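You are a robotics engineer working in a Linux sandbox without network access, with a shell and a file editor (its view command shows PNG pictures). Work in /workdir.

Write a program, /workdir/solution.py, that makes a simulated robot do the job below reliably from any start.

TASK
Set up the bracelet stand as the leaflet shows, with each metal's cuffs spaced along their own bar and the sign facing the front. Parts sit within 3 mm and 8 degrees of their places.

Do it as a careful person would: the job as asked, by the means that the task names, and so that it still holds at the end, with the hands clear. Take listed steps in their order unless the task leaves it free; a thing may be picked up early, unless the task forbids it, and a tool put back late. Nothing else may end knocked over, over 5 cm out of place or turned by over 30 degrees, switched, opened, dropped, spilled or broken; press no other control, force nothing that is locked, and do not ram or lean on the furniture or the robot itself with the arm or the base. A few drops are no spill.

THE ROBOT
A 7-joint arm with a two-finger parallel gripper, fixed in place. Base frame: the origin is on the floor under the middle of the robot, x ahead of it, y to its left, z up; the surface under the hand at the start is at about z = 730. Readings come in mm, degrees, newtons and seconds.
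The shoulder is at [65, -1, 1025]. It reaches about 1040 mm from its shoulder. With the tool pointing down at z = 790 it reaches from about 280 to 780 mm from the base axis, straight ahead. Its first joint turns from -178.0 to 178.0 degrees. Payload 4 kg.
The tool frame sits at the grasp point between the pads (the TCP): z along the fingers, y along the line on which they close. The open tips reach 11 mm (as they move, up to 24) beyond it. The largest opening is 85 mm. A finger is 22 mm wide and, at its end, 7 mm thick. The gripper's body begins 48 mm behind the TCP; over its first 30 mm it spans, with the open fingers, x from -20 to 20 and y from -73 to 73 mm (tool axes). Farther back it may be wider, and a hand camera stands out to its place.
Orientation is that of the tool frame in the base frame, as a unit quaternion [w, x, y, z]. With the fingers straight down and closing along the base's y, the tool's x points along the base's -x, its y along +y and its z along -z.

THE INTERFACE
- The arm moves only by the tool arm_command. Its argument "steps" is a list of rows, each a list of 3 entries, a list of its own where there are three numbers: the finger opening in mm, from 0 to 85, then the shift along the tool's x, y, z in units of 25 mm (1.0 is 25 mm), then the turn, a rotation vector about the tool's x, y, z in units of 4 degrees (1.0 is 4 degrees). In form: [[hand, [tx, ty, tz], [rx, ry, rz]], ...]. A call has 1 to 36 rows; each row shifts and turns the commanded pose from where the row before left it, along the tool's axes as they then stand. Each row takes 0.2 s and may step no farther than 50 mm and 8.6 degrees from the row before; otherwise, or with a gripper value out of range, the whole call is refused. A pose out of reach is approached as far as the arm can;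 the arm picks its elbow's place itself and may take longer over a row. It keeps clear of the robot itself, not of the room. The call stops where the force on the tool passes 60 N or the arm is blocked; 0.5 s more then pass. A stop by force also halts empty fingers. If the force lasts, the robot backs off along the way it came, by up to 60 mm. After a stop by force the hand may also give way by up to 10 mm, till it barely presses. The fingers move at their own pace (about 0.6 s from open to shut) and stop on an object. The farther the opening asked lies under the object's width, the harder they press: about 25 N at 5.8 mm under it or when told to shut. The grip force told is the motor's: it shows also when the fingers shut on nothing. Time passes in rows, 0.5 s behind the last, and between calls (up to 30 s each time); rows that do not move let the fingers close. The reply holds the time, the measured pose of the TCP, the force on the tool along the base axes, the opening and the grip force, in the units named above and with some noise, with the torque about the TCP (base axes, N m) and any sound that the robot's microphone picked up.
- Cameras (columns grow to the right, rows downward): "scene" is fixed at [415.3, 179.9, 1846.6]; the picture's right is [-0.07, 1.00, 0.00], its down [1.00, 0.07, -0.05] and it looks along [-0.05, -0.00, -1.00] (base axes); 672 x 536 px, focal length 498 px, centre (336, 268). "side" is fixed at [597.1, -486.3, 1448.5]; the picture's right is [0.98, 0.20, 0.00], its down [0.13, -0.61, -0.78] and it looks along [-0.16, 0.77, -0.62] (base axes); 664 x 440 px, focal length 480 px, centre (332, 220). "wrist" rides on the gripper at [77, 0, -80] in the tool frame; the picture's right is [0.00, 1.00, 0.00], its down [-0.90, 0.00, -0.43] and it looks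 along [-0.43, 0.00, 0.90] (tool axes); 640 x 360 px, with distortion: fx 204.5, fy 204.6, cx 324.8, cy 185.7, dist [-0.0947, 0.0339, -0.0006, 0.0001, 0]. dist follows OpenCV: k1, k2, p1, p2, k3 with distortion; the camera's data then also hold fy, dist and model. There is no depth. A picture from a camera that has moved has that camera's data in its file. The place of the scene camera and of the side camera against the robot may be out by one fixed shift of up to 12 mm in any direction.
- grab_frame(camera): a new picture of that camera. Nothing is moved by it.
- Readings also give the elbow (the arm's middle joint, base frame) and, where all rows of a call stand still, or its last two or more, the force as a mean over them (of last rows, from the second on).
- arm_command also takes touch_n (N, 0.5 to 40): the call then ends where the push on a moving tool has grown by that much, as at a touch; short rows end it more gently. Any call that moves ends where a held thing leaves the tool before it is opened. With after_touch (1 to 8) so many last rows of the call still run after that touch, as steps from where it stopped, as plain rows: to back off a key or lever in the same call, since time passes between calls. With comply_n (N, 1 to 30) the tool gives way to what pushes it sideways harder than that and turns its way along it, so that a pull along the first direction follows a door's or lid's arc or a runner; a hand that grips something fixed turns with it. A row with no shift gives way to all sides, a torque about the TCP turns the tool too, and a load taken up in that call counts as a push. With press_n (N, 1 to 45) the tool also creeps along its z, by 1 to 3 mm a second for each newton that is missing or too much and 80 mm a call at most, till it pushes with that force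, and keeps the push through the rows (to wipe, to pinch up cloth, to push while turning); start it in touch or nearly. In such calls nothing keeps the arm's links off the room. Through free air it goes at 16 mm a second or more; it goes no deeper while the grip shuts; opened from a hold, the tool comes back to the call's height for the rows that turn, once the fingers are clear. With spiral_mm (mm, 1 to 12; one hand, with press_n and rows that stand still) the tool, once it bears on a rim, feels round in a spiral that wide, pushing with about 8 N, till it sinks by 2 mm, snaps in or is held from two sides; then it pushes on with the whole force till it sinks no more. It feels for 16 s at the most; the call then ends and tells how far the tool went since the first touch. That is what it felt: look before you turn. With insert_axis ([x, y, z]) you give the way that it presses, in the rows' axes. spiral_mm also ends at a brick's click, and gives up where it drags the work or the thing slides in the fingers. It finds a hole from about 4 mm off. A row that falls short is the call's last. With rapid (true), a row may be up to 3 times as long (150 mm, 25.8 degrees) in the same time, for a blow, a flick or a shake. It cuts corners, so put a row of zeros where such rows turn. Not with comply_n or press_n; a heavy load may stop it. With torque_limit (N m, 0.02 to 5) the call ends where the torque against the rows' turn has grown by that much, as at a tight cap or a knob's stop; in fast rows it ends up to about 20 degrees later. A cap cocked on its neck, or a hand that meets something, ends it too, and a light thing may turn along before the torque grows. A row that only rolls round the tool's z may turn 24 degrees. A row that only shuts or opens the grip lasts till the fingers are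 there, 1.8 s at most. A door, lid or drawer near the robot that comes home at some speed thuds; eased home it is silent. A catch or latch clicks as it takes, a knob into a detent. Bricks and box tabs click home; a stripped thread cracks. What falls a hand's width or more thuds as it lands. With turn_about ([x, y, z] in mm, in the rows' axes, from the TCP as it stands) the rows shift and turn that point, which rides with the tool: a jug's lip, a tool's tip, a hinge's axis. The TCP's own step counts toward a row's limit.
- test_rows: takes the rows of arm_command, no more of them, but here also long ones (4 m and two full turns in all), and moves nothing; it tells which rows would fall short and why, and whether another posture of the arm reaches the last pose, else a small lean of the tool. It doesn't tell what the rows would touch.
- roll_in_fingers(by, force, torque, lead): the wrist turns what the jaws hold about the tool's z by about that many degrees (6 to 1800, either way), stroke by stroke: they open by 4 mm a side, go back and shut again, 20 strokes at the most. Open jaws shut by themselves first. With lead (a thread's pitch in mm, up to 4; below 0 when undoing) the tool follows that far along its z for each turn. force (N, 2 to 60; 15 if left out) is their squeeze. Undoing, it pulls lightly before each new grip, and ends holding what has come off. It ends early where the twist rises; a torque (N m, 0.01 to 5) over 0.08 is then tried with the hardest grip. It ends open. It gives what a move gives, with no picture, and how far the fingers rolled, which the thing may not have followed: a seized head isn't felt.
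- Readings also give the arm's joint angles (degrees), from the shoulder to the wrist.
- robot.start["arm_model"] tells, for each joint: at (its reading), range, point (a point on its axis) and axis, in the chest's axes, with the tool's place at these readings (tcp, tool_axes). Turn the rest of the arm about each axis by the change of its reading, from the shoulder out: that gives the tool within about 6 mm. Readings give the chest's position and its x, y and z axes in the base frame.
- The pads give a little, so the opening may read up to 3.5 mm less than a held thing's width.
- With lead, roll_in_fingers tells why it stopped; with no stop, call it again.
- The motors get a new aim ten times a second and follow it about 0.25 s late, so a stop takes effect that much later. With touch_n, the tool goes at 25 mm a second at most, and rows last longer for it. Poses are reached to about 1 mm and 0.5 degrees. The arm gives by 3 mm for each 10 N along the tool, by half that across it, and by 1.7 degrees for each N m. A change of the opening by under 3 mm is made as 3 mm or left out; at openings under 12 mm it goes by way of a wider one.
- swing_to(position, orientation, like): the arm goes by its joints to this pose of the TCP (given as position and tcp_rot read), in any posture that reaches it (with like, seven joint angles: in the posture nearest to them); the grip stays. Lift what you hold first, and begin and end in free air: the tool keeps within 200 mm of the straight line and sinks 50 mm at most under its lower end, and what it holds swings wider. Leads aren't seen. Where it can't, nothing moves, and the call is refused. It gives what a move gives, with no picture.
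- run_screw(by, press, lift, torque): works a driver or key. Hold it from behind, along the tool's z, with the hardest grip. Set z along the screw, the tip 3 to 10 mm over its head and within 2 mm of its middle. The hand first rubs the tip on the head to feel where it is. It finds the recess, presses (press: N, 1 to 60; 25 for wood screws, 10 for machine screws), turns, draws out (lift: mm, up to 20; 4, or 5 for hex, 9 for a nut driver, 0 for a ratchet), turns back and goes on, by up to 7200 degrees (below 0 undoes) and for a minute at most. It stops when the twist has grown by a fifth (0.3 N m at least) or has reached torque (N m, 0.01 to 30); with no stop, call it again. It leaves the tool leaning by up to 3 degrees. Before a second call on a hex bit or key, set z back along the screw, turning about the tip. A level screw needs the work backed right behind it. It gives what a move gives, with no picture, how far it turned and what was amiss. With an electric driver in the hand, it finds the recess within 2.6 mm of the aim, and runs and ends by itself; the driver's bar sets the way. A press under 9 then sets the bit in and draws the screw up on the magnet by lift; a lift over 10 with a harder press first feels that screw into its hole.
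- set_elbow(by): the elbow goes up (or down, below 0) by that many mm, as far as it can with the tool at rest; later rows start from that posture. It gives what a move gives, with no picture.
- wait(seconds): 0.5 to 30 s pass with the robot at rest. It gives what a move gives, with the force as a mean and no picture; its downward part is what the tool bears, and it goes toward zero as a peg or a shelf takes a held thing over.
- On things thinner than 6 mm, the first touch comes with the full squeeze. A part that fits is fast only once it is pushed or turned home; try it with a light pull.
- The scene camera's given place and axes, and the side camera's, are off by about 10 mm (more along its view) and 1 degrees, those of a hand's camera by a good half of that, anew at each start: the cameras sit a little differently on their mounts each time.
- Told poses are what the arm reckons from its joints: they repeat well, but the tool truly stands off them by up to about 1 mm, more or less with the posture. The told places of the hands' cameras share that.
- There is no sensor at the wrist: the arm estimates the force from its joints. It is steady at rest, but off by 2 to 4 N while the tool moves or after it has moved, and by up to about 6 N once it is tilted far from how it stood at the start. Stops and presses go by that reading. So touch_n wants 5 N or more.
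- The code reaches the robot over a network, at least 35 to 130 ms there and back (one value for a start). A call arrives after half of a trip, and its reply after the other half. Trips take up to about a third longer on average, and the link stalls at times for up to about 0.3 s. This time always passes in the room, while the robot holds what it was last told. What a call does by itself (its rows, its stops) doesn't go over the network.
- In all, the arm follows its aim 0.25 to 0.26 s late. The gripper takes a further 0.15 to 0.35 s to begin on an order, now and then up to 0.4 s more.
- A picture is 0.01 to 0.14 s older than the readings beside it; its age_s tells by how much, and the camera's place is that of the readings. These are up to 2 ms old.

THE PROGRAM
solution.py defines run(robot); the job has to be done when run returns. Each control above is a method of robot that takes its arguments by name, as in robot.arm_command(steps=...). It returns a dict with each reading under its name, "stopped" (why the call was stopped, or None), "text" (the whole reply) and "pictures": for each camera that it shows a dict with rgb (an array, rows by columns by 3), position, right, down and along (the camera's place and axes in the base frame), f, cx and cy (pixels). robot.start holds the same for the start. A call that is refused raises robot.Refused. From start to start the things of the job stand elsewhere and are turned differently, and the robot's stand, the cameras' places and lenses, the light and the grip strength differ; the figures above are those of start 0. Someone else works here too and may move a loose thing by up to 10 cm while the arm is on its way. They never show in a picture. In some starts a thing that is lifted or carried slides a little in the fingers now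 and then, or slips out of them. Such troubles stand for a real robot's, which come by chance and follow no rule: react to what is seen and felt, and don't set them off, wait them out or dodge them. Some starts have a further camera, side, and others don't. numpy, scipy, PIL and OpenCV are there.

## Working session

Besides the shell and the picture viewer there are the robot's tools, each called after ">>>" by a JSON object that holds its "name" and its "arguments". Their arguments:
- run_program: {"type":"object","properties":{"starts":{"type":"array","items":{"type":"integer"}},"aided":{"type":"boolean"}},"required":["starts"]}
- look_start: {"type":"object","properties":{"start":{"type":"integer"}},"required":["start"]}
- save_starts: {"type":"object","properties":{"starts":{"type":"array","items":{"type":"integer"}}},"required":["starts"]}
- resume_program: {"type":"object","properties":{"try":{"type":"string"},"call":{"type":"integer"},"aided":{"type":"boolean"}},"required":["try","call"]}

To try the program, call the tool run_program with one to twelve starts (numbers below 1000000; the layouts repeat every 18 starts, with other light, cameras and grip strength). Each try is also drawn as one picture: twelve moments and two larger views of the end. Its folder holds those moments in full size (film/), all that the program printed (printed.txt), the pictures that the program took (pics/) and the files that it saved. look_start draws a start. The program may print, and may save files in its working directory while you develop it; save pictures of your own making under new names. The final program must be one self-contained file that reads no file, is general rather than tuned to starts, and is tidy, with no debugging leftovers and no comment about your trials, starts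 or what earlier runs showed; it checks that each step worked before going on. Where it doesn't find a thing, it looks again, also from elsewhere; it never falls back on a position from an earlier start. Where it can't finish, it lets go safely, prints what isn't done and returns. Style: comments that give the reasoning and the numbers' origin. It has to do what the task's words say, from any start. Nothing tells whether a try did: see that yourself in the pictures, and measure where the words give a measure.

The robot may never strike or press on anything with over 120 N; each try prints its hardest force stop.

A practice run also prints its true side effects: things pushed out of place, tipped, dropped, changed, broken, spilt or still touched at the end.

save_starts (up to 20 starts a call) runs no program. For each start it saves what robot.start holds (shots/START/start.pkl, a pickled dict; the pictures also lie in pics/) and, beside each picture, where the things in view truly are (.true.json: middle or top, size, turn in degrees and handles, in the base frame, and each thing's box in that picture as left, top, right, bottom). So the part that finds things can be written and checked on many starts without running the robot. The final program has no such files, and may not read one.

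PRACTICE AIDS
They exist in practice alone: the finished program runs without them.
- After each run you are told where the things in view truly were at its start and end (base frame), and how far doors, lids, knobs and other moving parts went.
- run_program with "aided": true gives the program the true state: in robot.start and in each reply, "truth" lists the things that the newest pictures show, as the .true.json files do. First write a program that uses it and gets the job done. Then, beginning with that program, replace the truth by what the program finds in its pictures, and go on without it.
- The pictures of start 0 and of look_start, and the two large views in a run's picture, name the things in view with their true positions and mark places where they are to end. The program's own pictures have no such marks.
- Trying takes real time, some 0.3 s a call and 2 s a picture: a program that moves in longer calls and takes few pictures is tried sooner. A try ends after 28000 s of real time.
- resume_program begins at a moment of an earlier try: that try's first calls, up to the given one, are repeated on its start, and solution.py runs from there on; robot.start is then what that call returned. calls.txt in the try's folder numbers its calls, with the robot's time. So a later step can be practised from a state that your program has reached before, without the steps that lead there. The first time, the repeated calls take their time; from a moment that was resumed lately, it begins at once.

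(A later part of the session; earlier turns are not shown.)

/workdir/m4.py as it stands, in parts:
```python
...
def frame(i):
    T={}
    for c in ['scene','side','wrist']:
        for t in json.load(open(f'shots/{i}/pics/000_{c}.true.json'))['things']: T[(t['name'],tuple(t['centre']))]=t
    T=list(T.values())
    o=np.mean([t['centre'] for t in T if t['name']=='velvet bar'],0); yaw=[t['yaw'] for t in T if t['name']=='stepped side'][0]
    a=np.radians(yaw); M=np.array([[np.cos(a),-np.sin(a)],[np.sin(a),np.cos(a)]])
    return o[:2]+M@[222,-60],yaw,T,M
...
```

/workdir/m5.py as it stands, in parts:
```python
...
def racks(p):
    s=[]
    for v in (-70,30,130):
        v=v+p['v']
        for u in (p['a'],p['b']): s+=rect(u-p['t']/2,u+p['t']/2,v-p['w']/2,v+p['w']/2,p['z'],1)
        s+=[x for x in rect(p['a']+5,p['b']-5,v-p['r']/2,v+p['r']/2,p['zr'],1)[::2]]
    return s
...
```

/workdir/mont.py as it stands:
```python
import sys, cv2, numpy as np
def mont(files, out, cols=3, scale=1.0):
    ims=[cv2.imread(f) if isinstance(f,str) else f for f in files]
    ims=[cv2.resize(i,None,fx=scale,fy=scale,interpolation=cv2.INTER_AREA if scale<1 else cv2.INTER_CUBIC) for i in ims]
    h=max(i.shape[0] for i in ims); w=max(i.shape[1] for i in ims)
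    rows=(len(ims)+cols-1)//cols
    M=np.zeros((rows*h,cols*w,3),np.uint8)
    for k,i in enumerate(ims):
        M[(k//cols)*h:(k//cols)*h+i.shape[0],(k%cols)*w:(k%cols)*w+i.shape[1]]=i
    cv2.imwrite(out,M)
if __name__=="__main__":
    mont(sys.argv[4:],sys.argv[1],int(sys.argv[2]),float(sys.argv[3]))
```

>>> {"name": "run_program", "arguments": {"starts": [7]}}

```text
start 7: the program ran to its end; ended at 90 s after 64 calls; force stops 0; side effects: none; picture: runs/007_start7/film.png
truly, at the start (base frame, mm): stepped side middle [491.0, 334.0, 811.0], turned -90.0 degrees; stepped side middle [491.0, 286.0, 811.0], turned -90.0 degrees; velvet bar middle [481.0, 234.0, 751.0], turned 0.0 degrees; velvet bar middle [481.0, 179.0, 751.0], turned 0.0 degrees; velvet bar middle [481.0, 124.0, 751.0], turned 0.0 degrees; copper cuff middle [451.0, -378.0, 776.0], turned -90.0 degrees; copper cuff middle [351.0, -330.0, 776.0], turned -90.0 degrees; copper cuff middle [551.0, -426.0, 776.0], turned -90.0 degrees; brass cuff middle [351.0, -426.0, 776.0], turned -90.0 degrees; brass cuff middle [451.0, -330.0, 776.0], turned -90.0 degrees; brass cuff middle [551.0, -378.0, 776.0], turned -90.0 degrees; aluminium cuff middle [551.0, -330.0, 776.0], turned -90.0 degrees; aluminium cuff middle [451.0, -426.0, 776.0], turned -90.0 degrees; aluminium cuff middle [351.0, -378.0, 776.0], turned -90.0 degrees; shop sign middle [319.0, 194.0, 760.0], turned -90.0 degrees; ring post middle [643.0, 92.0, 767.0], turned -41.0 degrees
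truly, at the end (base frame, mm): stepped side middle [491.0, 334.0, 811.0], turned -90.0 degrees; stepped side middle [420.0, -143.0, 816.0], turned -90.0 degrees; velvet bar middle [481.0, 234.0, 751.0], turned 0.0 degrees; velvet bar middle [481.0, 179.0, 751.0], turned 0.0 degrees; velvet bar middle [481.0, 124.0, 751.0], turned 0.0 degrees; copper cuff middle [451.0, -378.0, 776.0], turned -90.0 degrees; copper cuff middle [351.0, -330.0, 776.0], turned -90.0 degrees; copper cuff middle [551.0, -426.0, 776.0], turned -90.0 degrees; brass cuff middle [351.0, -426.0, 776.0], turned -90.0 degrees; brass cuff middle [451.0, -330.0, 776.0], turned -90.0 degrees; brass cuff middle [551.0, -378.0, 776.0], turned -90.0 degrees; aluminium cuff middle [551.0, -330.0, 776.0], turned -90.0 degrees; aluminium cuff middle [451.0, -426.0, 776.0], turned -90.0 degrees; aluminium cuff middle [351.0, -378.0, 776.0], turned -90.0 degrees; shop sign middle [319.0, 194.0, 760.0], turned -90.0 degrees; ring post middle [643.0, 92.0, 767.0], turned -41.0 degrees
 0.3  0. ] [-0.11  0.11 -0.34] None [-1.0, -0.4, -1.6] 8.6 [28.9, 37.4, -6.6, 82.0, 4.6, 61.0, -36.6] [] 57.6
go [ 433. -143.  897.] err [ 2.2 -0.8 -0.8] [0.11 0.11 0.46] None [-2.3, 1.1, -1.5] 8.6 [-23.0, 23.2, -2.4, 107.8, 1.2, 49.2, 20.3] [] 61.9
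go [ 433. -143.  872.] err [ 0.2 -0.4  0.2] [ 0.    0.11 -0.11] None [-2.0, -0.1, 0.0] 8.6 [-22.7, 25.3, -2.1, 110.1, 1.3, 44.7, 19.7] [] 63.0
go [ 433. -143.  872.] err [-0.1  0.7  0.1] [ 0.    0.11 -0.11] None [-0.6, 0.5, -0.2] 8.6 [-22.6, 25.3, -2.2, 110.2, 1.4, 44.6, 19.6] [] 63.8
go [ 433. -143.  872.] err [-0.2 -0.2 -0.3] [ 0.11 -0.46 -0.11] None [-2.1, 0.9, -0.5] 8.6 [-23.1, 25.1, -2.3, 110.6, 1.1, 44.0, 20.1] [] 64.6
raw 25 [0.   0.   0.04] [0 0 0] {'touch_n': 6} moved [ 0.66  0.13 17.21] [-0.   -0.23  0.11] [-2.9, -0.3, 2.2] [0.21, -0.15, 0.14] stopped in row 21: the force on the tool changed by as much as was asked; the commanded pose now lies on the row's line, as far along as the tool got 8.6 34.2 69.5 6.19
clock: 69.5
position: [433.6, -143.3, 854.5]
tcp_rot: [-0.001, 1.0, -0.002, 0.002]
ft_force: [-2.9, -0.3, 2.2]
moment: [0.21, -0.15, 0.14]
gripper_width: 8.6
gripper_force: 34.2
joint angles: [-22.9, 27.1, -2.2, 111.5, 1.2, 41.2, 19.9]
elbow: [234.2, -79.1, 1400.0]
joints allow a turn about the tool's z of: [260.0, -220.0]
chest position: [-0.0, -0.0, 1024.9]
chest axes: [[1.0, 0.0, 0.0], [0.0, 1.0, 0.0], [0.0, 0.0, 1.0]]
stopped in row 21: the force on the tool changed by as much as was asked; the commanded pose now lies on the row's line, as far along as the tool got
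raw 4 [0 0 0] [0 0 0] {'press_n': 10, 'spiral_mm': 3} moved [-1.31 -1.69  0.7 ] [-0.23  0.46 -0.46] [-6.2, -2.6, 8.9] [-0.26, -0.65, 0.03] None 9.4 34.4 86.7 33.29
clock: 86.7
position: [432.3, -141.6, 853.8]
tcp_rot: [0.001, 1.0, 0.002, 0.006]
ft_force: [-6.2, -2.6, 8.9]
mean force: [-2.07, -1.18, 7.02]
moment: [-0.26, -0.65, 0.03]
gripper_width: 9.4
gripper_force: 34.4
joint angles: [-22.8, 26.7, -2.2, 112.4, 1.2, 40.2, 20.1]
elbow: [232.2, -78.2, 1400.9]
joints allow a turn about the tool's z of: [260.0, -220.0]
the tool went since the first touch: [-1.2, 1.6, -0.6]
chest position: [-0.2, -0.0, 1024.9]
chest axes: [[1.0, 0.0, 0.0002], [0.0, 1.0, 0.0], [-0.0002, 0.0, 1.0]]
raw 1 [0 0 0] [0 0 0] {} moved [-0.   0.2  0. ] [0. 0. 0.] [-1.9, -0.6, 0.8] [0.16, -0.27, 0.0] None 24.5 0.0 88.3 2.55
go [ 433. -143.  957.] err [ 0.9  0.9 -4.1] [0.57 0.11 0.23] None [-1.8, -0.4, 0.7] 24.5 [-23.3, 18.5, -2.5, 102.5, 0.3, 59.4, 21.0] [] 90.3
```

```bash
cd /workdir; grep -v -E "^(chest|elbow|joint|tcp_rot|moment|gripper_)" runs/007_start7/printed.txt | cut -c1-200 | sed 's/\[-\?[0-9.]*, [0-9.]*, -\?[0-9.]*, [0-9.]*, -\?[0-9.]*, [0-9.]*, -\?[0-9.]*\]//' | head -62; d=runs/007_start7; python3 mont.py v/a.png 2 1.2 $d/{a,b,d,e}.png
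```

```text
go [421. -43. 857.] err [ 0.7  0.4 -0.6] [ 0.    0.23 -0.  ] None [-0.7, -0.3, -0.5] 85.3  [] 8.3
raw 1 [0 0 0] [0 0 0] {} moved [-0.2 -0.1 -0.5] [ 0.    0.23 -0.  ] [-0.7, -0.8, -0.9] [0.22, -0.04, 0.27] None 85.3 0.1 9.1 0.36
raw 1 [0 0 0] [0 0 0] {} moved [ 0.1 -0.  -0.1] [0. 0. 0.] [-0.7, -0.8, -0.9] [0.21, -0.05, 0.26] None 85.3 0.1 9.9 0.37
raw 1 [0 0 0] [0 0 0] {} moved [-0.1  0.   0.1] [0. 0. 0.] [-0.7, -0.8, -0.9] [0.21, -0.03, 0.25] None 85.3 0.1 10.6 0.36
raw 1 [0.012 0.    0.   ] [0 0 0] {} moved [0. 0. 0.] [0. 0. 0.] [-0.7, -0.9, -0.9] [0.21, -0.03, 0.26] None 85.3 0.0 11.4 0.36
raw 1 [0.012 0.    0.   ] [0 0 0] {} moved [0. 0. 0.] [0. 0. 0.] [-0.7, -0.8, -0.8] [0.21, -0.04, 0.27] None 85.3 0.0 12.2 0.38
raw 1 [-0.012  0.     0.   ] [0 0 0] {} moved [0. 0. 0.] [0. 0. 0.] [-0.7, -0.9, -0.9] [0.22, -0.06, 0.26] None 85.3 0.1 12.9 0.48
raw 1 [-0.012  0.     0.   ] [0 0 0] {} moved [0. 0. 0.] [0. 0. 0.] [-0.7, -0.8, -0.9] [0.21, -0.04, 0.26] None 85.3 0.1 13.7 0.36
raw 1 [0.04 0.   0.  ] [0 0 0] {} moved [ 1.2 -0.3 -0.3] [0. 0. 0.] [-1.0, -0.9, -0.2] [0.2, -0.05, 0.19] None 85.3 0.1 14.5 0.36
raw 1 [-0.04  0.    0.  ] [0 0 0] {} moved [-1.2  0.5  0.1] [ 0.11 -0.11 -0.  ] [-1.4, -1.1, 0.3] [0.36, -0.12, 0.13] None 85.3 0.0 15.2 0.36
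raw 1 [0.    0.012 0.   ] [0 0 0] {} moved [ 0.1 -0.1 -0. ] [-0.11  0.11  0.  ] [-1.4, -1.1, 0.3] [0.37, -0.12, 0.14] None 85.3 0.2 16.0 0.37
raw 1 [0.    0.012 0.   ] [0 0 0] {} moved [ 0.1  1.  -0. ] [ 0.11 -0.   -0.  ] [-1.4, -0.5, -0.7] [0.26, -0.03, 0.17] None 85.3 0.1 16.8 0.36
raw 1 [ 0.    -0.012  0.   ] [0 0 0] {} moved [-0.2 -1.2  0.2] [-0.11 -0.11  0.  ] [-1.9, -0.7, 0.4] [0.24, -0.14, 0.15] None 85.3 0.2 17.6 0.36
raw 1 [ 0.    -0.012  0.   ] [0 0 0] {} moved [ 0.1  0.1 -0.2] [ 0.    0.11 -0.  ] [-1.9, -0.7, 0.3] [0.26, -0.14, 0.14] None 85.3 0.1 18.3 0.49
raw 1 [0.   0.04 0.  ] [0 0 0] {} moved [0.3 1.2 0.1] [ 0.11 -0.   -0.  ] [-2.0, 0.2, 0.3] [0.13, -0.18, 0.13] None 85.3 0.1 19.1 0.37
raw 1 [ 0.   -0.04  0.  ] [0 0 0] {} moved [-0.1 -1.1 -0.1] [-0.11 -0.11  0.  ] [-1.4, -0.7, 0.2] [0.31, -0.05, 0.16] None 85.3 0.0 19.9 0.38
raw 1 [0.    0.    0.012] [0 0 0] {} moved [ 0.   0.2 -0.2] [ 0.    0.11 -0.  ] [-1.5, -0.7, 0.2] [0.31, -0.06, 0.15] None 85.3 0.0 20.6 0.37
raw 1 [0.    0.    0.012] [0 0 0] {} moved [-0.3 -0.3  1.3] [ 0.11 -0.11 -0.  ] [-1.9, -1.7, 0.6] [0.42, -0.09, 0.2] None 85.3 0.0 21.4 0.36
raw 1 [ 0.     0.    -0.012] [0 0 0] {} moved [ 0.2  0.2 -1.2] [-0.11  0.11  0.  ] [-2.3, -1.1, 0.7] [0.35, -0.27, 0.24] None 85.3 0.1 22.2 0.36
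raw 1 [ 0.     0.    -0.012] [0 0 0] {} moved [-0.1  0.   0.1] [0. 0. 0.] [-2.4, -1.1, 0.7] [0.35, -0.28, 0.24] None 85.3 0.1 22.9 0.37
raw 1 [0.   0.   0.04] [0 0 0] {} moved [-0.1 -0.1  1.4] [ 0.11 -0.11 -0.  ] [-2.2, -2.4, 1.0] [0.53, -0.29, 0.11] None 85.3 0.1 23.7 0.49
raw 1 [ 0.    0.   -0.04] [0 0 0] {} moved [ 0.2  0.1 -1.3] [-0.11  0.11  0.  ] [-1.8, -2.0, -0.7] [0.45, -0.3, 0.06] None 85.3 0.0 24.5 0.38
raw 1 [0 0 0] [0.05 0.   0.  ] {} moved [ 0.  -0.   0.1] [0. 0. 0.] [-1.8, -2.0, -0.8] [0.46, -0.3, 0.07] None 85.3 0.1 25.2 0.39
raw 1 [0 0 0] [0.05 0.   0.  ] {} moved [-0.1 -0.1  0. ] [0. 0. 0.] [-1.8, -2.0, -0.8] [0.46, -0.3, 0.06] None 85.3 0.0 26.0 0.38
raw 1 [0 0 0] [-0.05  0.    0.  ] {} moved [ 0.1  0.1 -0. ] [0. 0. 0.] [-1.9, -2.0, -0.9] [0.47, -0.31, 0.05] None 85.3 0.1 26.8 0.39
raw 1 [0 0 0] [-0.05  0.    0.  ] {} moved [0. 0. 0.] [0. 0. 0.] [-1.8, -2.0, -0.8] [0.47, -0.31, 0.07] None 85.3 0.0 27.5 0.39
raw 1 [0 0 0] [0.   0.   0.05] {} moved [-0.  -0.1  0. ] [0. 0. 0.] [-1.8, -2.0, -0.8] [0.48, -0.3, 0.07] None 85.3 0.2 28.3 0.39
raw 1 [0 0 0] [0.   0.   0.05] {} moved [-0.1  0.1  0. ] [0. 0. 0.] [-1.8, -2.0, -0.8] [0.46, -0.28, 0.05] None 85.3 0.0 29.1 0.51
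raw 1 [0 0 0] [ 0.    0.   -0.05] {} moved [-0.  -0.1  0. ] [0. 0. 0.] [-1.8, -2.0, -0.8] [0.47, -0.29, 0.06] None 85.3 0.0 29.9 0.39
raw 1 [0 0 0] [ 0.    0.   -0.05] {} moved [0. 0. 0.] [0. 0. 0.] [-1.8, -2.0, -0.8] [0.47, -0.3, 0.05] None 85.3 0.0 30.6 0.39
go [441. -93. 817.] err [ 0.   0.1 -0.2] [0.34 0.   0.23] None [-0.8, 1.7, 2.8] 85.3  [] 31.6
go [441. -93. 817.] err [ 0.3 -0.1  0. ] [-0.34 -0.23  0.23] None [-2.1, 0.1, 2.0] 85.3  [] 32.4
go [441. -93. 817.] err [-0.6  0.1  0.1] [ 0.11 -0.23 -0.34] None [0.0, -0.8, 2.5] 85.3  [] 33.1
go [441. -93. 817.] err [0.3 0.2 0.5] [0.   0.34 0.23] None [-0.9, -0.5, 1.9] 85.3  [] 33.9
raw 1 [0 0 0] [0 0 0] {} moved [-0.1 -0.   0.1] [0. 0. 0.] [-0.9, -0.4, 1.9] [0.29, 0.04, 0.07] None 0.0 27.8 35.5 0.93
clock: 35.5
position: [441.2, -92.8, 817.4]
ft_force: [-0.9, -0.4, 1.9]
mean force: [-0.9, -0.5, 1.89]
go [441. -93. 792.] err [ 0.9 -0.8 -0.3] [ 0.    0.34 -0.34] None [-2.1, -1.4, 0.4] 0.0  [] 36.2
raw 20 [0.   0.   0.04] [0 0 0] {'touch_n': 5} moved [-0.44 -0.3  11.  ] [ 0.    0.11 -0.  ] [-1.1, -2.1, 2.0] [0.49, -0.08, 0.17] stopped in row 14: the force on the tool changed by as much as was as
clock: 39.7
position: [441.4, -93.5, 780.7]
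ft_force: [-1.1, -2.1, 2.0]
stopped in row 14: the force on the tool changed by as much as was asked; the commanded pose now lies on the row's line, as far along as the tool got
raw 3 [0 0 0] [0 0 0] {} moved [ 0.2 -0.  -0. ] [0. 0. 0.] [-0.8, -2.3, 1.6] [0.5, -0.11, 0.16] None 0.0 27.4 40.8 1.77
go [441. -93. 792.] err [-0.8 -0.1 -0.1] [ 0.11 -0.34  0.23] None [-2.3, 0.2, -0.1] 0.0  [] 41.6
raw 4 [0.  0.  0.2] [0 0 0] {'touch_n': 6} moved [ 0.03  0.32 11.2 ] [ 0.   -0.11  0.  ] [-1.4, -1.1, 2.8] [0.25, -0.04, 0.18] stopped in row 4: the force on the tool changed by as much as was asked; 
clock: 43.0
position: [440.3, -93.4, 780.7]
ft_force: [-1.4, -1.1, 2.8]
stopped in row 4: the force on the tool changed by as much as was asked; the commanded pose now lies on the row's line, as far along as the tool got
raw 3 [0 0 0] [0 0 0] {} moved [ 0.3  0.  -0.1] [-0.    0.11 -0.  ] [-1.2, -1.2, 2.3] [0.26, -0.06, 0.17] None 0.0 27.7 44.2 1.68
go [421. -43. 957.] err [ 0.   1.4 -0.2] [-0.11  0.    0.23] None [-0.1, -0.2, 1.3] 24.1  [] 46.5
go [503. 286. 957.] err [ 2.1  0.  -1.3] [-0.34  0.11 -0.34] None [-1.3, -1.5, -0.7] 24.1  [] 49.9
go [503. 286. 957.] err [ 0.1 -0.9  0. ] [0.34 0.23 0.23] None [-2.1, -0.6, -0.9] 24.1  [] 50.6
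go [503. 286. 892.] err [ 0.1  0.5 -0.3] [-0.11 -0.23 -0.23] None [-2.0, 0.5, 0.8] 24.1  [] 51.6
go [503. 286. 892.] err [-0.1  0.5  0.4] [ 0.   -0.34 -0.34] None [-2.8, 0.3, 1.0] 24.1  [] 52.4
go [503.  286.  848.5] err [ 0.  -0.5  0. ] [-0.23  0.34  0.23] None [-0.8, -1.5, 2.9] 24.1  [] 54.0
go [503.  286.  848.5] err [ 0.  -0.7  0.5] [ 0.34 -0.23  0.23] None [-2.1, -2.3, 1.1] 24.1  [] 54.8
raw 1 [0 0 0] [0 0 0] {} moved [-0.1 -0.3  0.1] [0. 0. 0.] [-2.3, -2.0, 0.5] [0.38, -0.38, -0.01] None 9.4 35.0 56.0 1.35
go [503. 286. 897.] err [-0.2  0.3  0. ] [-0.11  0.11 -0.34] None [-1.0, -0.4, -1.6] 8.6  [] 57.6
```

```bash
mkdir -p /workdir/src; cd /workdir/src; cat > a_geometry.py <<'E'
"""Sets up the bracelet stand in the order of its leaflet.

Everything is planned in the stand's frame: the origin lies on top of the base board, midway
between its two long slots; u runs to the right (to the cuff racks), v to the back (to the
leaflet), z up. Lengths are in mm, angles in degrees, poses are 4 x 4 matrices.

The sizes of the kit were measured by triangulation in hand-camera pictures; the places of the
parts on the finished stand are read off the leaflet. Where the kit lies, how the hand camera sits
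on its mount and where each part is are found anew, by fitting these shapes to edges in pictures.
"""
import functools
import itertools

import cv2
import numpy as np
from scipy.spatial.transform import Rotation


class Trouble(Exception):
    """A step did not go as it should; the text says what was seen or felt."""


# ---------------------------------------------------------------- poses

X, Y, Z = np.eye(3)


def pose(position=(0, 0, 0), rotation=np.eye(3)):
    T = np.eye(4)
    T[:3, :3], T[:3, 3] = rotation, position
    return T


def shift(x, y, z):
    return pose((x, y, z))


def up(height):
    return shift(0, 0, height)


def turn(axis, degrees):
    return pose(rotation=cv2.Rodrigues(np.radians(degrees) * np.asarray(axis, float))[0])


def inverse(T):
    return pose(-T[:3, :3].T @ T[:3, 3], T[:3, :3].T)


def apply(T, points):
    return np.asarray(points, float) @ T[:3, :3].T + T[:3, 3]


def from_twist(twist):
    """The pose for three shifts and a rotation vector in degrees."""
    return shift(*twist[:3]) @ turn(twist[3:], 1)


def to_twist(T):
    return np.r_[T[:3, 3], np.degrees(Rotation.from_matrix(T[:3, :3]).as_rotvec())]


def apart(A, B):
    """Distance and angle between two poses."""
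    twist = to_twist(inverse(A) @ B)
    return np.linalg.norm(twist[:3]), np.linalg.norm(twist[3:])


def between(A, B, share):
    return A @ from_twist(share * to_twist(inverse(A) @ B))


def unit(vectors):
    return vectors / (np.linalg.norm(vectors, axis=-1, keepdims=True) + 1e-9)


def heading(degrees, elevation=0):
    a, e = np.radians([degrees, elevation])
    return np.array([np.cos(a) * np.cos(e), np.sin(a) * np.cos(e), np.sin(e)])


def hand_down(yaw, tilt=0, roll=0):
    """Fingers down with the camera's side towards yaw; tilt swings the tips to that side."""
    return turn(Z, yaw) @ turn(X, 180) @ turn(Y, tilt) @ turn(X, roll)


# ---------------------------------------------------------------- shapes

class Solid:
    """A box, or a cylinder about its z; serves to tell what is hidden and what is in the way."""

    def __init__(self, T, half, is_round=False):
        self.T, self.half, self.is_round = T, np.asarray(half, float), is_round
        self.radius = np.linalg.norm(self.half)

    def moved(self, T):
        return Solid(T @ self.T, self.half, self.is_round)

    def local(self, points):
        return (points - self.T[:3, 3]) @ self.T[:3, :3]

    def distance(self, points):
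        p = np.abs(self.local(points))
        if self.is_round:
            out = np.c_[np.hypot(p[:, 0], p[:, 1]), p[:, 2]] - self.half[1:]
        else:
            out = p - self.half
        return np.linalg.norm(np.maximum(out, 0), axis=1) + np.minimum(out.max(axis=1), 0)

    def hides(self, points, eye, grow):
        """Which of the points this solid, grown by so many mm, hides from the eye."""
        half = np.maximum(self.half + grow, 0.2)
        p = self.local(points)
        ray = self.local(eye) - p + 1e-9
        a, b = (-half - p) / ray, (half - p) / ray
        enter, leave = np.minimum(a, b).max(axis=1), np.maximum(a, b).min(axis=1)
        if self.is_round:
            square = (ray[:, :2] ** 2).sum(axis=1)
            middle = -(p[:, :2] * ray[:, :2]).sum(axis=1) / square
            spread = middle ** 2 - ((p[:, :2] ** 2).sum(axis=1) - half[0] ** 2) / square
            spread = np.sqrt(np.maximum(spread, 0))
            enter, leave = np.maximum(enter, middle - spread), np.minimum(leave, middle + spread)
        return (enter < leave) & (leave > 0) & (enter < 1)

    def skin(self, spacing):
        """Points all over the surface."""
        counts = np.ceil(2 * self.half / spacing).astype(int) + 1 + self.is_round
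        grid = np.stack(np.meshgrid(*[np.linspace(-1, 1, n) for n in counts]), -1).reshape(-1, 3)
        grid = grid[np.abs(grid).max(axis=1) > 0.999]
        if self.is_round:
            grid[:, :2] = unit(grid[:, :2]) * np.abs(grid[:, :2]).max(axis=1, keepdims=True)
        return apply(self.T, grid * self.half)


def box(centre, size):
    return Solid(pose(centre), np.divide(size, 2))


def cylinder(centre, radius, length, along_x=False):
    return Solid(pose(centre) @ turn(Y, 90 * along_x), (radius, radius, length / 2), True)


def link(a, b, thickness, width):
    """A box between two points (y, z), so wide along x."""
    dy, dz = np.subtract(b, a)
    T = shift(0, *np.add(a, b) / 2) @ turn(X, np.degrees(np.arctan2(dz, dy)))
    return Solid(T, (width / 2, np.hypot(dy, dz) / 2, thickness / 2))


def edge(a, b, normal_1, normal_2, crease, polarity=0, spacing=2.5):
    """Rows of: point, direction, the two faces' normals, whether it shows as a crease, polarity."""
    a, b = np.asarray(a, float), np.asarray(b, float)
    length = np.linalg.norm(b - a)
    count = max(1, int(length / spacing))
    points = a + np.outer((np.arange(count) + 0.5) / count, b - a)
    rest = np.r_[(b - a) / length, normal_1, normal_2, crease, polarity]
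    return np.c_[points, np.tile(rest, (count, 1))]


def prism_edges(outline, width, creases=True, spacing=2.5):
    """Edges of an anticlockwise outline in (y, z) that is drawn out along x."""
    corners = np.c_[np.zeros(len(outline)), outline]
    following = np.roll(corners, -1, axis=0)
    normals = unit(np.cross(following - corners, X))
    half, rows = X * width / 2, []
    for a, b, normal, before in zip(corners, following, normals, np.roll(normals, 1, axis=0)):
        rows += [edge(a + s * half, b + s * half, normal, s * X, creases, 0, spacing)
                 for s in (-1, 1)]
        rows.append(edge(a - half, a + half, normal, before, creases and normal @ before < 0.8,
                         0, spacing))
    return np.vstack(rows)


def moved_edges(T, rows):
    turned = [rows[:, k:k + 3] @ T[:3, :3].T for k in (3, 6, 9)]
    return np.hstack([apply(T, rows[:, :3]), *turned, rows[:, 12:]])


def box_edges(centre, size, spacing=2.5):
    outline = np.array([(-1, -1), (1, -1), (1, 1), (-1, 1)]) * np.divide(size[1:], 2)
    return moved_edges(pose(centre), prism_edges(outline, size[0], spacing=spacing))


def lathe_edges(profile, spacing=2.5, facets=28):
    """Edges of a profile of (radius, z), given anticlockwise, that is spun about z."""
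    corners = np.array([(r, 0, z) for r, z in profile], float)
    normals = unit(np.cross(Y, np.diff(corners, axis=0)))
    back, on = (turn(Z, s * 180 / facets)[:3, :3] for s in (-1, 1))
    rows = []
    for k, normal in enumerate(normals):
        if abs(normal[0]) > 0.1:
            rows.append(edge(corners[k], corners[k + 1], back @ normal, on @ normal, False, 0,
                             spacing))
        if k and corners[k, 0] > 0:
            rows.append(edge(corners[k] - Y / 2, corners[k] + Y / 2, normal, normals[k - 1],
                             normal @ normals[k - 1] < 0.5))
    rows = np.vstack(rows)
    return np.vstack([moved_edges(turn(Z, 360 * k / facets), rows) for k in range(facets)])


def flat_edges(centre, size, polarity, spacing):
    """A level rectangle that is redder (+1) or less red (-1) inside than around it."""
    c = [np.add(centre, (a * size[0] / 2, b * size[1] / 2, 0))
         for a, b in ((-1, -1), (1, -1), (1, 1), (-1, 1))]
    return np.vstack([edge(c[k - 1], c[k], Z, Z, True, polarity, spacing) for k in range(4)])


class Shape:
    def __init__(self, edges, solids, twins=(np.eye(4),)):
        """twins are the turns that leave the shape as it looks."""
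        self.edges, self.solids, self.twins = np.vstack(edges), solids, twins
        self.skin = np.vstack([s.skin(max(6, s.radius / 12)) for s in solids])


E
cat > b_kit.py <<'E'
# ---------------------------------------------------------------- the kit

MAT_Z, TABLE_Z = -18, -27
TABLE_HEIGHT = 730                                   # in the robot's frame, as the task gives it
MAT = ((35, 30, MAT_Z), (860, 320))                  # middle of the top, size
BOARD = ((35, -10, 0), (320, 210))
SLOT_U, SLOT_SIZE = 100, (10, 121)
SIGN_V, SIGN_SLOT_SIZE = -103.7, (141.4, 7)
HOLE, HOLE_SIZE = (160, -40), (14.8, 14.8)
TAB_DEPTH, PEG_DEPTH, SIGN_DEPTH = 13.5, 13, 12
NOTCHES = ((-62, 55), (0, 85), (62, 115))            # v and z of their floors, front to back
BAR_RADIUS, BAR_END = 12, 12
CUFF_RADIUS, CUFF_WALL, CUFF_WIDTH = 29, 1.8, 13
CUFF_PLACES = (-55, 0, 55)                           # along the bar, from the view "from above"
CUFF_METALS = ("copper", "brass", "aluminium")       # front to back, as the leaflet shows
FLANGE_TOP, RING_HEIGHT = 10, 8
RACK_V, RACK_U, RAIL_TOP = (-70, 30, 130), (246, 424), 44
RACK_PLACES = (287, 335, 383)
SIDE_HOLDERS = ((-329, 70), (-377, 70))
SIGN_HOLDER = (-237, -102)
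HALF_TURN = (np.eye(4), turn(Z, 180))


def side_shape():
    outline = [(-85, 0), (-60, 0), (-60, -TAB_DEPTH), (60, -TAB_DEPTH), (60, 0), (85, 0)]
    solids = [box((0, 0, -TAB_DEPTH / 2), (9, 120, TAB_DEPTH))]
    for (v, floor), (front, back) in zip(NOTCHES[::-1], ((31, 85), (-31, 31), (-85, -31))):
        top = floor + 15
        outline += [(back, top), (v + 9, top), (v + 6.5, top - 2.5), (v + 6.5, floor),
                    (v - 6.5, floor), (v - 6.5, top - 2.5), (v - 9, top), (front, top)]
        solids += [link((front, floor / 2), (back, floor / 2), floor, 9),
                   link((front, floor + 7.5), (v - 8, floor + 7.5), 15, 9),
                   link((v + 8, floor + 7.5), (back, floor + 7.5), 15, 9)]
    return Shape([prism_edges(outline, 9)], solids)


def bar_shape():
    velvet = lathe_edges([(0, -94), (BAR_RADIUS, -94), (BAR_RADIUS, 94), (0, 94)], 5)
    ends = [((s * 103, 0, 0), (18, BAR_END, BAR_END)) for s in (-1, 1)]
    return Shape([moved_edges(turn(Y, 90), velvet)] + [box_edges(*end, 2) for end in ends],
                 [cylinder((0, 0, 0), BAR_RADIUS, 188, True)] + [box(*end) for end in ends],
                 [half @ turn(X, roll) for half in HALF_TURN for roll in (0, 90, 180, 270)])


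def cuff_shape():
    def arc(radius, count):                          # the gap at the bottom spans 64 degrees
        angles = np.radians(np.linspace(-58, 238, count))
        return radius * np.c_[np.cos(angles), np.sin(angles)]

    outline = np.vstack([arc(CUFF_RADIUS, 45), arc(CUFF_RADIUS - CUFF_WALL, 45)[::-1]])
    middle = arc(CUFF_RADIUS - CUFF_WALL / 2, 15)
    solids = [link(a, b, 1.2, CUFF_WIDTH) for a, b in zip(middle, middle[1:])]
    return Shape([prism_edges(outline, CUFF_WIDTH, creases=False)], solids, HALF_TURN)


def post_shape():
    profile = [(0, 0), (14.6, 0), (14.6, FLANGE_TOP), (8.3, FLANGE_TOP), (8.3, 40), (2, 62), (0, 62)]
    peg = ((0, 0, -PEG_DEPTH / 2), (13.8, 13.8, PEG_DEPTH))
    return Shape([lathe_edges(profile), box_edges(*peg, 1.2)],
                 [box(*peg), cylinder((0, 0, 5), 14.6, 10), cylinder((0, 0, 25), 8.3, 30),
                  cylinder((0, 0, 45), 5.4, 10), cylinder((0, 0, 56), 2, 12)],
                 [turn(Z, angle) for angle in (0, 90, 180, 270)])


def ring_shape():
    low, high = -RING_HEIGHT / 2, RING_HEIGHT / 2
    edges = lathe_edges([(9, low), (11, low), (11, high), (9, high), (9, low), (11, low)])
    edges[:, 12] = False                             # on polished metal only outlines can be trusted
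    corners = [10 * heading(angle)[:2] for angle in range(0, 361, 45)]
    walls = [link(a, b, 1.2, RING_HEIGHT).moved(turn(Y, 90)) for a, b in zip(corners, corners[1:])]
    return Shape([edges], walls, (np.eye(4), turn(X, 180)))


def fixture_shape():
    """What is fixed: mat, board, racks and holders."""
    edges = [flat_edges(*MAT, -1, 10), flat_edges(*BOARD, 1, 5),
             flat_edges((0, SIGN_V, 0), SIGN_SLOT_SIZE, -1, 3),
             flat_edges((*HOLE, 0), HOLE_SIZE, -1, 2)]
    edges += [flat_edges((s * SLOT_U, 0, 0), SLOT_SIZE, -1, 3) for s in (-1, 1)]
    solids = [box(np.subtract(top, (0, 0, depth / 2)), (*size, depth))
              for (top, size), depth in ((MAT, 9), (BOARD, 18))]
    for v in RACK_V:
        solids += [box((u, v, 15), (8, 20, 66)) for u in RACK_U]
        solids.append(box((335, v, RAIL_TOP - 4), (170, 8, 8)))
        edges += [flat_edges((u, v, 48), (8, 20), 1, 3) for u in RACK_U]
        edges.append(flat_edges((335, v, RAIL_TOP), (170, 8), 1, 5))
    solids += [box((*place, -13), (21, 133, 10)) for place in SIDE_HOLDERS]
    solids += [box((*SIGN_HOLDER, -13), (153, 18, 10)), box((35, 152, -12), (26, 26, 12))]
    solids += [cylinder((u, 152, -16), 7.4, 4) for u in (110, 175)]
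    edges.append(flat_edges((35, 152, -6), (25.6, 25.6), 1, 3))
    return Shape(edges, solids)


SIDE, BAR, CUFF, POST, RING = side_shape(), bar_shape(), cuff_shape(), post_shape(), ring_shape()
SIGN = Shape([box_edges((0, 0, 21), (140, 6, 42))], [box((0, 0, 21), (140, 6, 42))], HALF_TURN)
FIXTURES = fixture_shape()

# The leaflet is an A3 card that leans back by 30 degrees; its origin is the middle of its foot.
LEAFLET = Shape([moved_edges(turn(X, 60), flat_edges((0, 148, 0), (420, 297), 0, 10))],
                [box((0, 148, -3), (420, 297, 6)).moved(turn(X, 60))])

# Only to be kept clear of: the table, the wall at its left end and the cloth behind the racks.
SURROUNDINGS = [box((0, 200, TABLE_Z - 20), (1200, 760, 40)), box((-570, 200, 300), (40, 900, 700)),
                box((440, 350, TABLE_Z + 20), (300, 190, 40))]


def over(area, u, v, margin=0):
    (middle_u, middle_v, _), (length, width) = area
    return (abs(u - middle_u) < length / 2 + margin) & (abs(v - middle_v) < width / 2 + margin)


def ground(u, v):
    return np.where(over(BOARD, u, v), 0, np.where(over(MAT, u, v), MAT_Z, TABLE_Z))


# ---------------------------------------------------------------- the hand

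def tip_reach(opening):
    """How far the tips stand beyond the TCP: they swing on links of 57 mm."""
    return np.sqrt(57.15 ** 2 - (opening / 2 - 5) ** 2) - 33


@functools.lru_cache(maxsize=None)
def hand_solids(opening):
    """Fingers and palm in the tool frame, as measured in side views of the hand."""
    pad, tip = opening / 2, tip_reach(opening)
    solids = [box((0, 0, -80), (42, 84, 40)), box((0, 0, -54), (30, 44, 12))]
    for s in (-1, 1):
        inner, outer = (s * (pad + 8), tip - 44), (s * (pad + 25.5), tip - 51)
        crank = (s * 60, -65 - 24 * (opening / 85) ** 1.2)
        solids += [box((0, s * (pad + 3.75), tip - 18.75), (22, 7.5, 37.5)),
                   box((0, s * (pad + 10.5), tip - 23), (15, 7, 35)),
                   link(inner, outer, 12, 28), link(outer, crank, 13, 32),
                   link((s * 13, -77), inner, 12, 39), cylinder((0, *inner), 6, 30, True),
                   cylinder((0, *outer), 6.3, 29, True), cylinder((0, *crank), 7, 32, True)]
    return solids


# Behind the palm: wrist, hand camera on its stalk, and two housings, all with some mm to spare.
WRIST = [cylinder((0, 0, -165), 42, 130), cylinder((0, 0, -295), 55, 130),
         box((83, 0, -98), (46, 40, 44)), box((52, 0, -120), (36, 24, 30)),
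         box((58, 0, -158), (50, 104, 42)), box((-45, 0, -104), (32, 36, 42))]


@functools.lru_cache(maxsize=None)
def hand_skin(opening, spacing):
    return np.vstack([s.skin(spacing) for s in hand_solids(opening)]
                     + [s.skin(max(spacing, 12)) for s in WRIST])


def clearance(points, solids, enough=20):
    """The least distance between the points and the solids, up to enough."""
    low, high = points.min(axis=0), points.max(axis=0)
    least = enough
    for solid in solids:
        middle, extent = solid.T[:3, 3], np.abs(solid.T[:3, :3]) @ solid.half + enough
        if np.all(middle + extent > low) and np.all(middle - extent < high):
            near = points[(np.abs(points - middle) < extent).all(axis=1)]
            if len(near):
                least = min(least, solid.distance(near).min())
    return least


E
cat > c_vision.py <<'E'
# ---------------------------------------------------------------- vision

def told_pose(picture):
    axes = np.column_stack([picture["right"], picture["down"], picture["along"]])
    return pose(picture["position"], Rotation.from_matrix(axes).as_matrix())


def sample(image, pixels):
    """The image at pixels, an array (..., 2) of any shape."""
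    flat = np.clip(pixels.reshape(-1, 2), -9, 9999).astype(np.float32)
    grid = np.resize(flat, (-(-len(flat) // 1024) or 1, 1024, 2))
    values = cv2.remap(image, grid, None, cv2.INTER_LINEAR, borderMode=cv2.BORDER_REPLICATE)
    return values.reshape(-1, *image.shape[2:])[:len(flat)].reshape(pixels.shape[:-1] + image.shape[2:])


class View:
    """A picture with its camera's pose, and the fingers that stood in front of it."""

    def __init__(self, picture, camera, fingers=()):
        self.picture, self.camera, self.fingers = picture, camera, fingers
        self.image = cv2.GaussianBlur(picture["rgb"].astype(np.float32), (0, 0), 0.7)

    @property
    def eye(self):
        return self.camera[:3, 3]

    def project(self, points):
        """Pixels of the points, and whether they lie in the picture."""
        c = self.picture
        local = (points - self.eye) @ self.camera[:3, :3]
        depth = np.maximum(local[..., 2], 1e-3)
        x, y = local[..., 0] / depth, local[..., 1] / depth
        k1, k2, p1, p2, k3 = c.get("dist", np.zeros(5))
        r = x * x + y * y
        scale = 1 + r * (k1 + r * (k2 + r * k3))
        column = c["cx"] + c["f"] * (x * scale + 2 * p1 * x * y + p2 * (r + 2 * x * x))
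        row = c["cy"] + c.get("fy", c["f"]) * (y * scale + 2 * p2 * x * y + p1 * (r + 2 * y * y))
        rows, columns = self.image.shape[:2]
        inside = (depth > 15) & (r < 3) & (column > 4) & (column < columns - 5)
        return np.stack([column, row], -1), inside & (row > 4) & (row < rows - 5)

    def unhidden(self, points, solids, finger_margin=1.0):
        """Which points are in plain sight. Solids shrink a little so as not to hide their own edges."""
        free = self.project(points)[1]
        rays = unit(points - self.eye)
        for group, grow in ((self.fingers, finger_margin), (solids, -0.5)):
            for solid in group:
                middle = solid.T[:3, 3] - self.eye
                aside = middle @ middle - np.maximum(rays @ middle, 0) ** 2
                test = free & (aside < (solid.radius + 2 * max(grow, 0)) ** 2)
                if test.any():
                    free[test] = ~solid.hides(points[test], self.eye, grow)
        return free

    def outline(self, shape, T):
        """The edge rows of the shape at T that face this camera as outlines or clear creases."""
        rows = shape.edges
        ray = unit(apply(inverse(T), self.eye) - rows[:, :3])
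        a, b = (ray * rows[:, 6:9]).sum(axis=1), (ray * rows[:, 9:12]).sum(axis=1)
        shown = (a * b < 0) | ((rows[:, 12] > 0) & (np.minimum(a, b) > 0.25))
        end_on = np.abs((ray * rows[:, 3:6]).sum(axis=1)) > 0.96
        return moved_edges(T, rows[shown & ~end_on])

    def across(self, rows):
        """Pixels of edge rows, and the directions along and across the edges in the picture."""
        pixels = self.project(rows[:, :3])[0]
        along = unit(self.project(rows[:, :3] + 0.2 * rows[:, 3:6])[0] - pixels)
        return pixels, along, along[:, ::-1] * (1, -1)

    def match(self, rows, reach):
        """Seeks the colour step within reach pixels across each edge point.

        Returns whether one was found, how many pixels off it lies, and by how many pixels the
        point moves towards it for a mm along u, v and z.
        """
        pixels, along, normal = self.across(rows)
        steps = np.arange(-reach - 1, reach + 1.01, 0.25)
        line = pixels[:, None] + steps[:, None] * normal[:, None]
        profile = sum(sample(self.image, line + k * along[:, None]) for k in (-1, 0, 1)) / 3
        slope, steps = profile[:, 4:] - profile[:, :-4], steps[2:-2]
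        strength = np.linalg.norm(slope, axis=2) * (rows[:, 13:] * slope[..., 0] >= 0)
        inner = strength[:, 2:-2]
        peaks = inner * (inner >= strength[:, 1:-3]) * (inner >= strength[:, 3:-1])
        best = (peaks * np.exp(-0.5 * (steps[2:-2] / reach) ** 2)).argmax(axis=1)
        each = np.arange(len(rows))
        a, b, c = (strength[each, best + k] for k in (0, 2, 4))
        offset = steps[best + 2] + 0.5 * np.clip(0.5 * (a - c) / np.minimum(a - 2 * b + c, -1e-6), -1, 1)
        gain = np.stack([((self.project(rows[:, :3] + 0.1 * axis)[0] - pixels) * normal).sum(axis=1)
                         for axis in (X, Y, Z)], axis=1) / 0.1
        return peaks[each, best] > 5, offset, gain   # grain alone makes steps of up to about 4

    @functools.cached_property
    def edge_field(self):
        """Edge direction at each pixel as (cos, sin) of twice its angle, faint edges scaled down."""
        dx, dy = (cv2.Sobel(self.image, cv2.CV_32F, *order, scale=1 / 8) for order in ((1, 0), (0, 1)))
        field = np.dstack([(dx * dx - dy * dy).sum(axis=2), 2 * (dx * dy).sum(axis=2)])
        return field / ((dx * dx + dy * dy).sum(axis=2, keepdims=True) + 40)

    def agreement(self, rows, offsets=np.zeros((1, 3))):
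        """For each offset of the edges: summed agreement with the picture's, and the points seen."""
        _, _, normal = self.across(rows)
        doubled = np.c_[normal[:, 0] ** 2 - normal[:, 1] ** 2, 2 * normal[:, 0] * normal[:, 1]]
        pixels, inside = self.project(rows[:, :3] + offsets[:, None])
        return ((sample(self.edge_field, pixels) * doubled).sum(axis=2) * inside).sum(axis=1), inside.sum(axis=1)


def twist_gain(points, gain, T):
    """Pixels per mm and per degree, for shifts along and turns about the axes of T."""
    lever = np.cross(points - T[:3, 3], gain)
    return np.c_[gain @ T[:3, :3], np.radians(lever @ T[:3, :3])]


def robust_step(gains, offsets, sigma, so_far, reach):
    """The step that best explains the offsets; sigma is how far each unknown may be from zero.

    Stray matches are weighted down. Errors along one edge are much alike, so a point counts as if
    it were good to one pixel only.
    """
    prior = 1 / np.square(sigma)
    step = np.zeros(len(prior))
    for scale in np.geomspace(reach, max(0.4, reach / 5), 6):
        weighted = gains.T / (1 + ((offsets - gains @ step) / scale) ** 2)
        step = np.linalg.solve(weighted @ gains + np.diag(prior), weighted @ offsets - prior * so_far)
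    return step


def fit(shape, T, views, solids, sigma, axes=np.eye(4), reaches=(6, 4, 2.5, 1.5)):
    """Moves the shape from T onto the edges in the views.

    sigma tells how far it may be off along and about axes (given in the shape's frame). Returns the
    pose, the share of its visible edge points that lie on edges, and their number.
    """
    start = T @ axes
    for reach in (*reaches, None):
        in_the_way = solids + [s.moved(T) for s in shape.solids]
        gains, offsets, seen = [np.zeros((0, 6))], [np.zeros(0)], 0
        for view in views:
            rows = view.outline(shape, T)
            rows = rows[view.unhidden(rows[:, :3], in_the_way)]
            if len(rows):
                found, offset, gain = view.match(rows, reach or 2.5)
                gains.append(twist_gain(rows[found, :3], gain[found], T @ axes))
                offsets.append(offset[found])
                seen += len(rows)
        gains, offsets = np.vstack(gains), np.concatenate(offsets)
        if reach:
            step = robust_step(gains, offsets, sigma, to_twist(inverse(start) @ T @ axes), reach)
            T = T @ axes @ from_twist(step) @ inverse(axes)
    return T, np.sum(np.abs(offsets) < 1) / max(seen, 1), seen


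def scan(shape, rests, views, area, spacing, keep):
    """The best poses of a shape that rests on the ground within area (u0, u1, v0, v1).

    rests are its possible poses over a point of the ground. Its outline hardly changes within a
    cell of 45 mm, so it is worked out once a cell and then slid about.
    """
    cell = np.arange(-22.5, 22.5, spacing) + spacing / 2
    slides = np.array([(a, b, 0) for a in cell for b in cell])
    results = []
    for u, v in itertools.product(np.arange(area[0] + 22.5, area[1] + 22.5, 45),
                                  np.arange(area[2] + 22.5, area[3] + 22.5, 45)):
        offsets = slides + np.outer(ground(u + slides[:, 0], v + slides[:, 1]) - ground(u, v), Z)
        middle = np.array([u, v, ground(u, v)], float)
        near = [view for view in views if view.unhidden(middle[None] + 10 * Z, [])[0]]
        near = sorted(near, key=lambda view: np.linalg.norm(view.eye - middle))[:3]
        for rest in rests if near else ():
            total, count = 0, 20                     # the 20 keeps scraps at the margin from winning
            for view in near:
                rows = view.outline(shape, pose(middle) @ rest)
                rows = rows[view.unhidden(rows[:, :3], [])]
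                if len(rows):
                    score, seen = view.agreement(rows[::1 + len(rows) // 70], offsets)
                    total, count = total + score, count + seen
            if np.ndim(total):
                best = np.argmax(total / count)
                results.append(((total / count)[best], pose(middle + offsets[best]) @ rest))
    chosen = []
    for _, T in sorted(results, key=lambda result: -result[0]):
        if len(chosen) < keep and all(d > 8 or a > 25 for d, a in (apart(T, c) for c in chosen)):
            chosen.append(T)
    return chosen


def find_mat(pictures):
    """The stand's frame to some mm, from the green mat as seen in the pictures, or None."""
    size = 4.0                                       # mm a pixel of the plan view
    x, y = np.meshgrid(*[np.arange(-1200, 1200, size)] * 2)
    plan = np.dstack([x, y, np.full_like(x, TABLE_HEIGHT + MAT_Z - TABLE_Z)])
    green = np.zeros(x.shape, np.float32)
    for picture in pictures:
        view = View(picture, told_pose(picture))
        pixels, inside = view.project(plan)
        r, g, b = np.moveaxis(sample(view.image, pixels) + 4, 2, 0)
        green += inside & (g > 1.14 * r) & (b > 0.72 * g) & (b < 1.3 * g)
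    green = np.minimum(green, 1)
    a, b = np.meshgrid(*[np.arange(-135, 136) * size] * 2)

    def best_at(yaw):
        c, s = heading(yaw)[:2]
        u, v = a * c + b * s, b * c - a * s
        bare = over(MAT, u, v) & ~over(BOARD, u, v)
        pattern = np.where(bare, 1, -1.0 * over(MAT, u, v, 25)).astype(np.float32) / np.float32(bare.sum())
        _, score, _, (column, row) = cv2.minMaxLoc(cv2.matchTemplate(green, pattern, cv2.TM_CCORR))
        return score, yaw, x[row + 135, column + 135], y[row + 135, column + 135]

    rough = max(best_at(yaw) for yaw in range(0, 360, 4))[1]
    score, yaw, x0, y0 = max(best_at(rough + d) for d in np.arange(-3, 3.1, 0.5))
    # Parts and the arm cover some of the mat, so well under all of it shows green.
    return shift(x0, y0, TABLE_HEIGHT - TABLE_Z) @ turn(Z, yaw) if score > 0.3 else None


E
cat > d_arm.py <<'E'
# ---------------------------------------------------------------- the arm

def reading_pose(reading):
    w, x, y, z = reading["tcp_rot"]
    return pose(reading["position"], Rotation.from_quat([x, y, z, w]).as_matrix())


class Arm:
    """Kinematics and motion, in the robot's frame."""

    def __init__(self, robot):
        self.robot, self.reading = robot, robot.start
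        model = robot.start["arm_model"]
        chest = pose(robot.start["chest position"], np.transpose(robot.start["chest axes"]))
        self.zero, self.limits = np.array(model["at"]), np.array(model["range"])
        self.points = apply(chest, model["point"])
        self.axes = unit(np.array(model["axis"]) @ chest[:3, :3].T)
        axes = Rotation.from_matrix(np.transpose(model["tool_axes"])).as_matrix()
        self.tool_at_zero = chest @ pose(model["tcp"], axes)
        self.wrist_length = np.linalg.norm(self.points[5] - self.tool_at_zero[:3, 3])
        # Rows go on from the commanded pose, which no reply tells, so it is kept here.
        self.aim = reading_pose(robot.start)
        self.opening = 85

    @property
    def tool(self):
        return reading_pose(self.reading)

    @property
    def width(self):
        return self.reading["gripper_width"]

    def forward(self, joints):
        """The tool's pose at these joint angles, and a point and the direction of each axis."""
        T, points, axes = np.eye(4), [], []
        for point, axis, angle in zip(self.points, self.axes, joints - self.zero):
            points.append(apply(T, point))
            axes.append(T[:3, :3] @ axis)
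            R = turn(axis, angle)[:3, :3]
            T = T @ pose(point - R @ point, R)
        return T @ self.tool_at_zero, np.array(points), np.array(axes)

    def solve(self, T):
        """Joint angles for T with the elbow up (third joint at zero), limits aside; or None."""
        wrist = apply(T, (0, 0, -self.wrist_length)) - self.points[0]
        swing = np.degrees(np.arctan2(wrist[1], wrist[0]))
        yaw = np.degrees(np.arctan2(T[1, 1], T[0, 1])) + 90
        joints, free = np.array([swing, 30, 0, 90, 0, 60, yaw - swing]), [0, 1, 3, 4, 5, 6]
        for _ in range(25):
            now, points, axes = self.forward(joints)
            spin = cv2.Rodrigues(T[:3, :3] @ now[:3, :3].T)[0].ravel()
            error = np.r_[T[:3, 3] - now[:3, 3], 300 * spin]
            if np.linalg.norm(error) < 0.05:
                return (joints + 180) % 360 - 180
            J = np.vstack([np.cross(axes, now[:3, 3] - points).T, 300 * axes.T])[:, free]
            step = np.degrees(np.linalg.solve(J.T @ J + 50 * np.eye(6), J.T @ error))
            joints[free] += step * min(1, 25 / np.abs(step).max())
        return None

    def posture(self, T):
        """Joint angles for T if it is reached with room to spare, away from singular postures."""
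        joints = self.solve(T)
        if joints is None:
            return None
        low, high = (self.limits + np.outer([10, 10, 0, 2.5, 60, 6, 15], (1, -1))).T
        low[3], low[5] = 22, 15                      # elbow and wrist stay bent
        return joints if np.all((low <= joints) & (joints <= high)) else None

    def swing(self, T):
        x, y, z, w = Rotation.from_matrix(T[:3, :3]).as_quat().tolist()
        self.reading = self.robot.swing_to(position=T[:3, 3].tolist(), orientation=[w, x, y, z],
                                           like=self.solve(T).tolist())
        self.aim = self.tool if self.reading["stopped"] else T
        return self.reading["stopped"]

    def send(self, poses, **options):
        """One row for each pose. Returns why the arm stopped on the way, or None."""
        for first in range(0, len(poses), 36):
            path = [self.aim] + poses[first:first + 36]
            twists = [to_twist(inverse(a) @ b) for a, b in zip(path, path[1:])]
            rows = [[self.opening, (t[:3] / 25).tolist(), (t[3:] / 4).tolist()] for t in twists]
            self.reading = self.robot.arm_command(steps=rows, **options)
            self.aim = path[-1]
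            if self.reading["stopped"]:
                # The commanded pose then lies on the rows' line, as far along as the tool got.
                line = [between(a, b, s) for a, b in zip(path, path[1:]) for s in np.linspace(0, 1, 9)]
                self.aim = min(line, key=lambda T: np.dot(apart(T, self.tool), (1, 3)))
                if np.dot(apart(self.aim, self.tool), (1, 3)) > 5:
                    self.aim = self.tool
                return self.reading["stopped"]
        return None

    def follow(self, path, step, **options):
        """Goes through the poses of path by up to step mm a row, starting and ending gently."""
        path = [self.aim] + list(path)
        rows_needed = [max(d / step, a / min(7, step / 4), 1e-6)
                       for d, a in (apart(a, b) for a, b in zip(path, path[1:]))]
        marks = np.r_[0, np.cumsum(rows_needed)]
        ramp = 3 if step > 12 else 1
        count = next(n for n in itertools.count(1)
                     if sum(min(k + 1, n - k, ramp) for k in range(n)) >= marks[-1] * ramp)
        speeds = np.array([min(k + 1, count - k, ramp) for k in range(count)], float)
        poses = []
        for mark in np.cumsum(speeds) / speeds.sum() * marks[-1]:
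            k = min(np.searchsorted(marks, mark), len(path) - 1) - 1
            poses.append(between(path[k], path[k + 1], (mark - marks[k]) / rows_needed[k]))
        return self.send(poses, **options)

    def set_fingers(self, opening):
        self.opening = float(opening)
        return self.send([self.aim])


E
```

```text
(no output)
```

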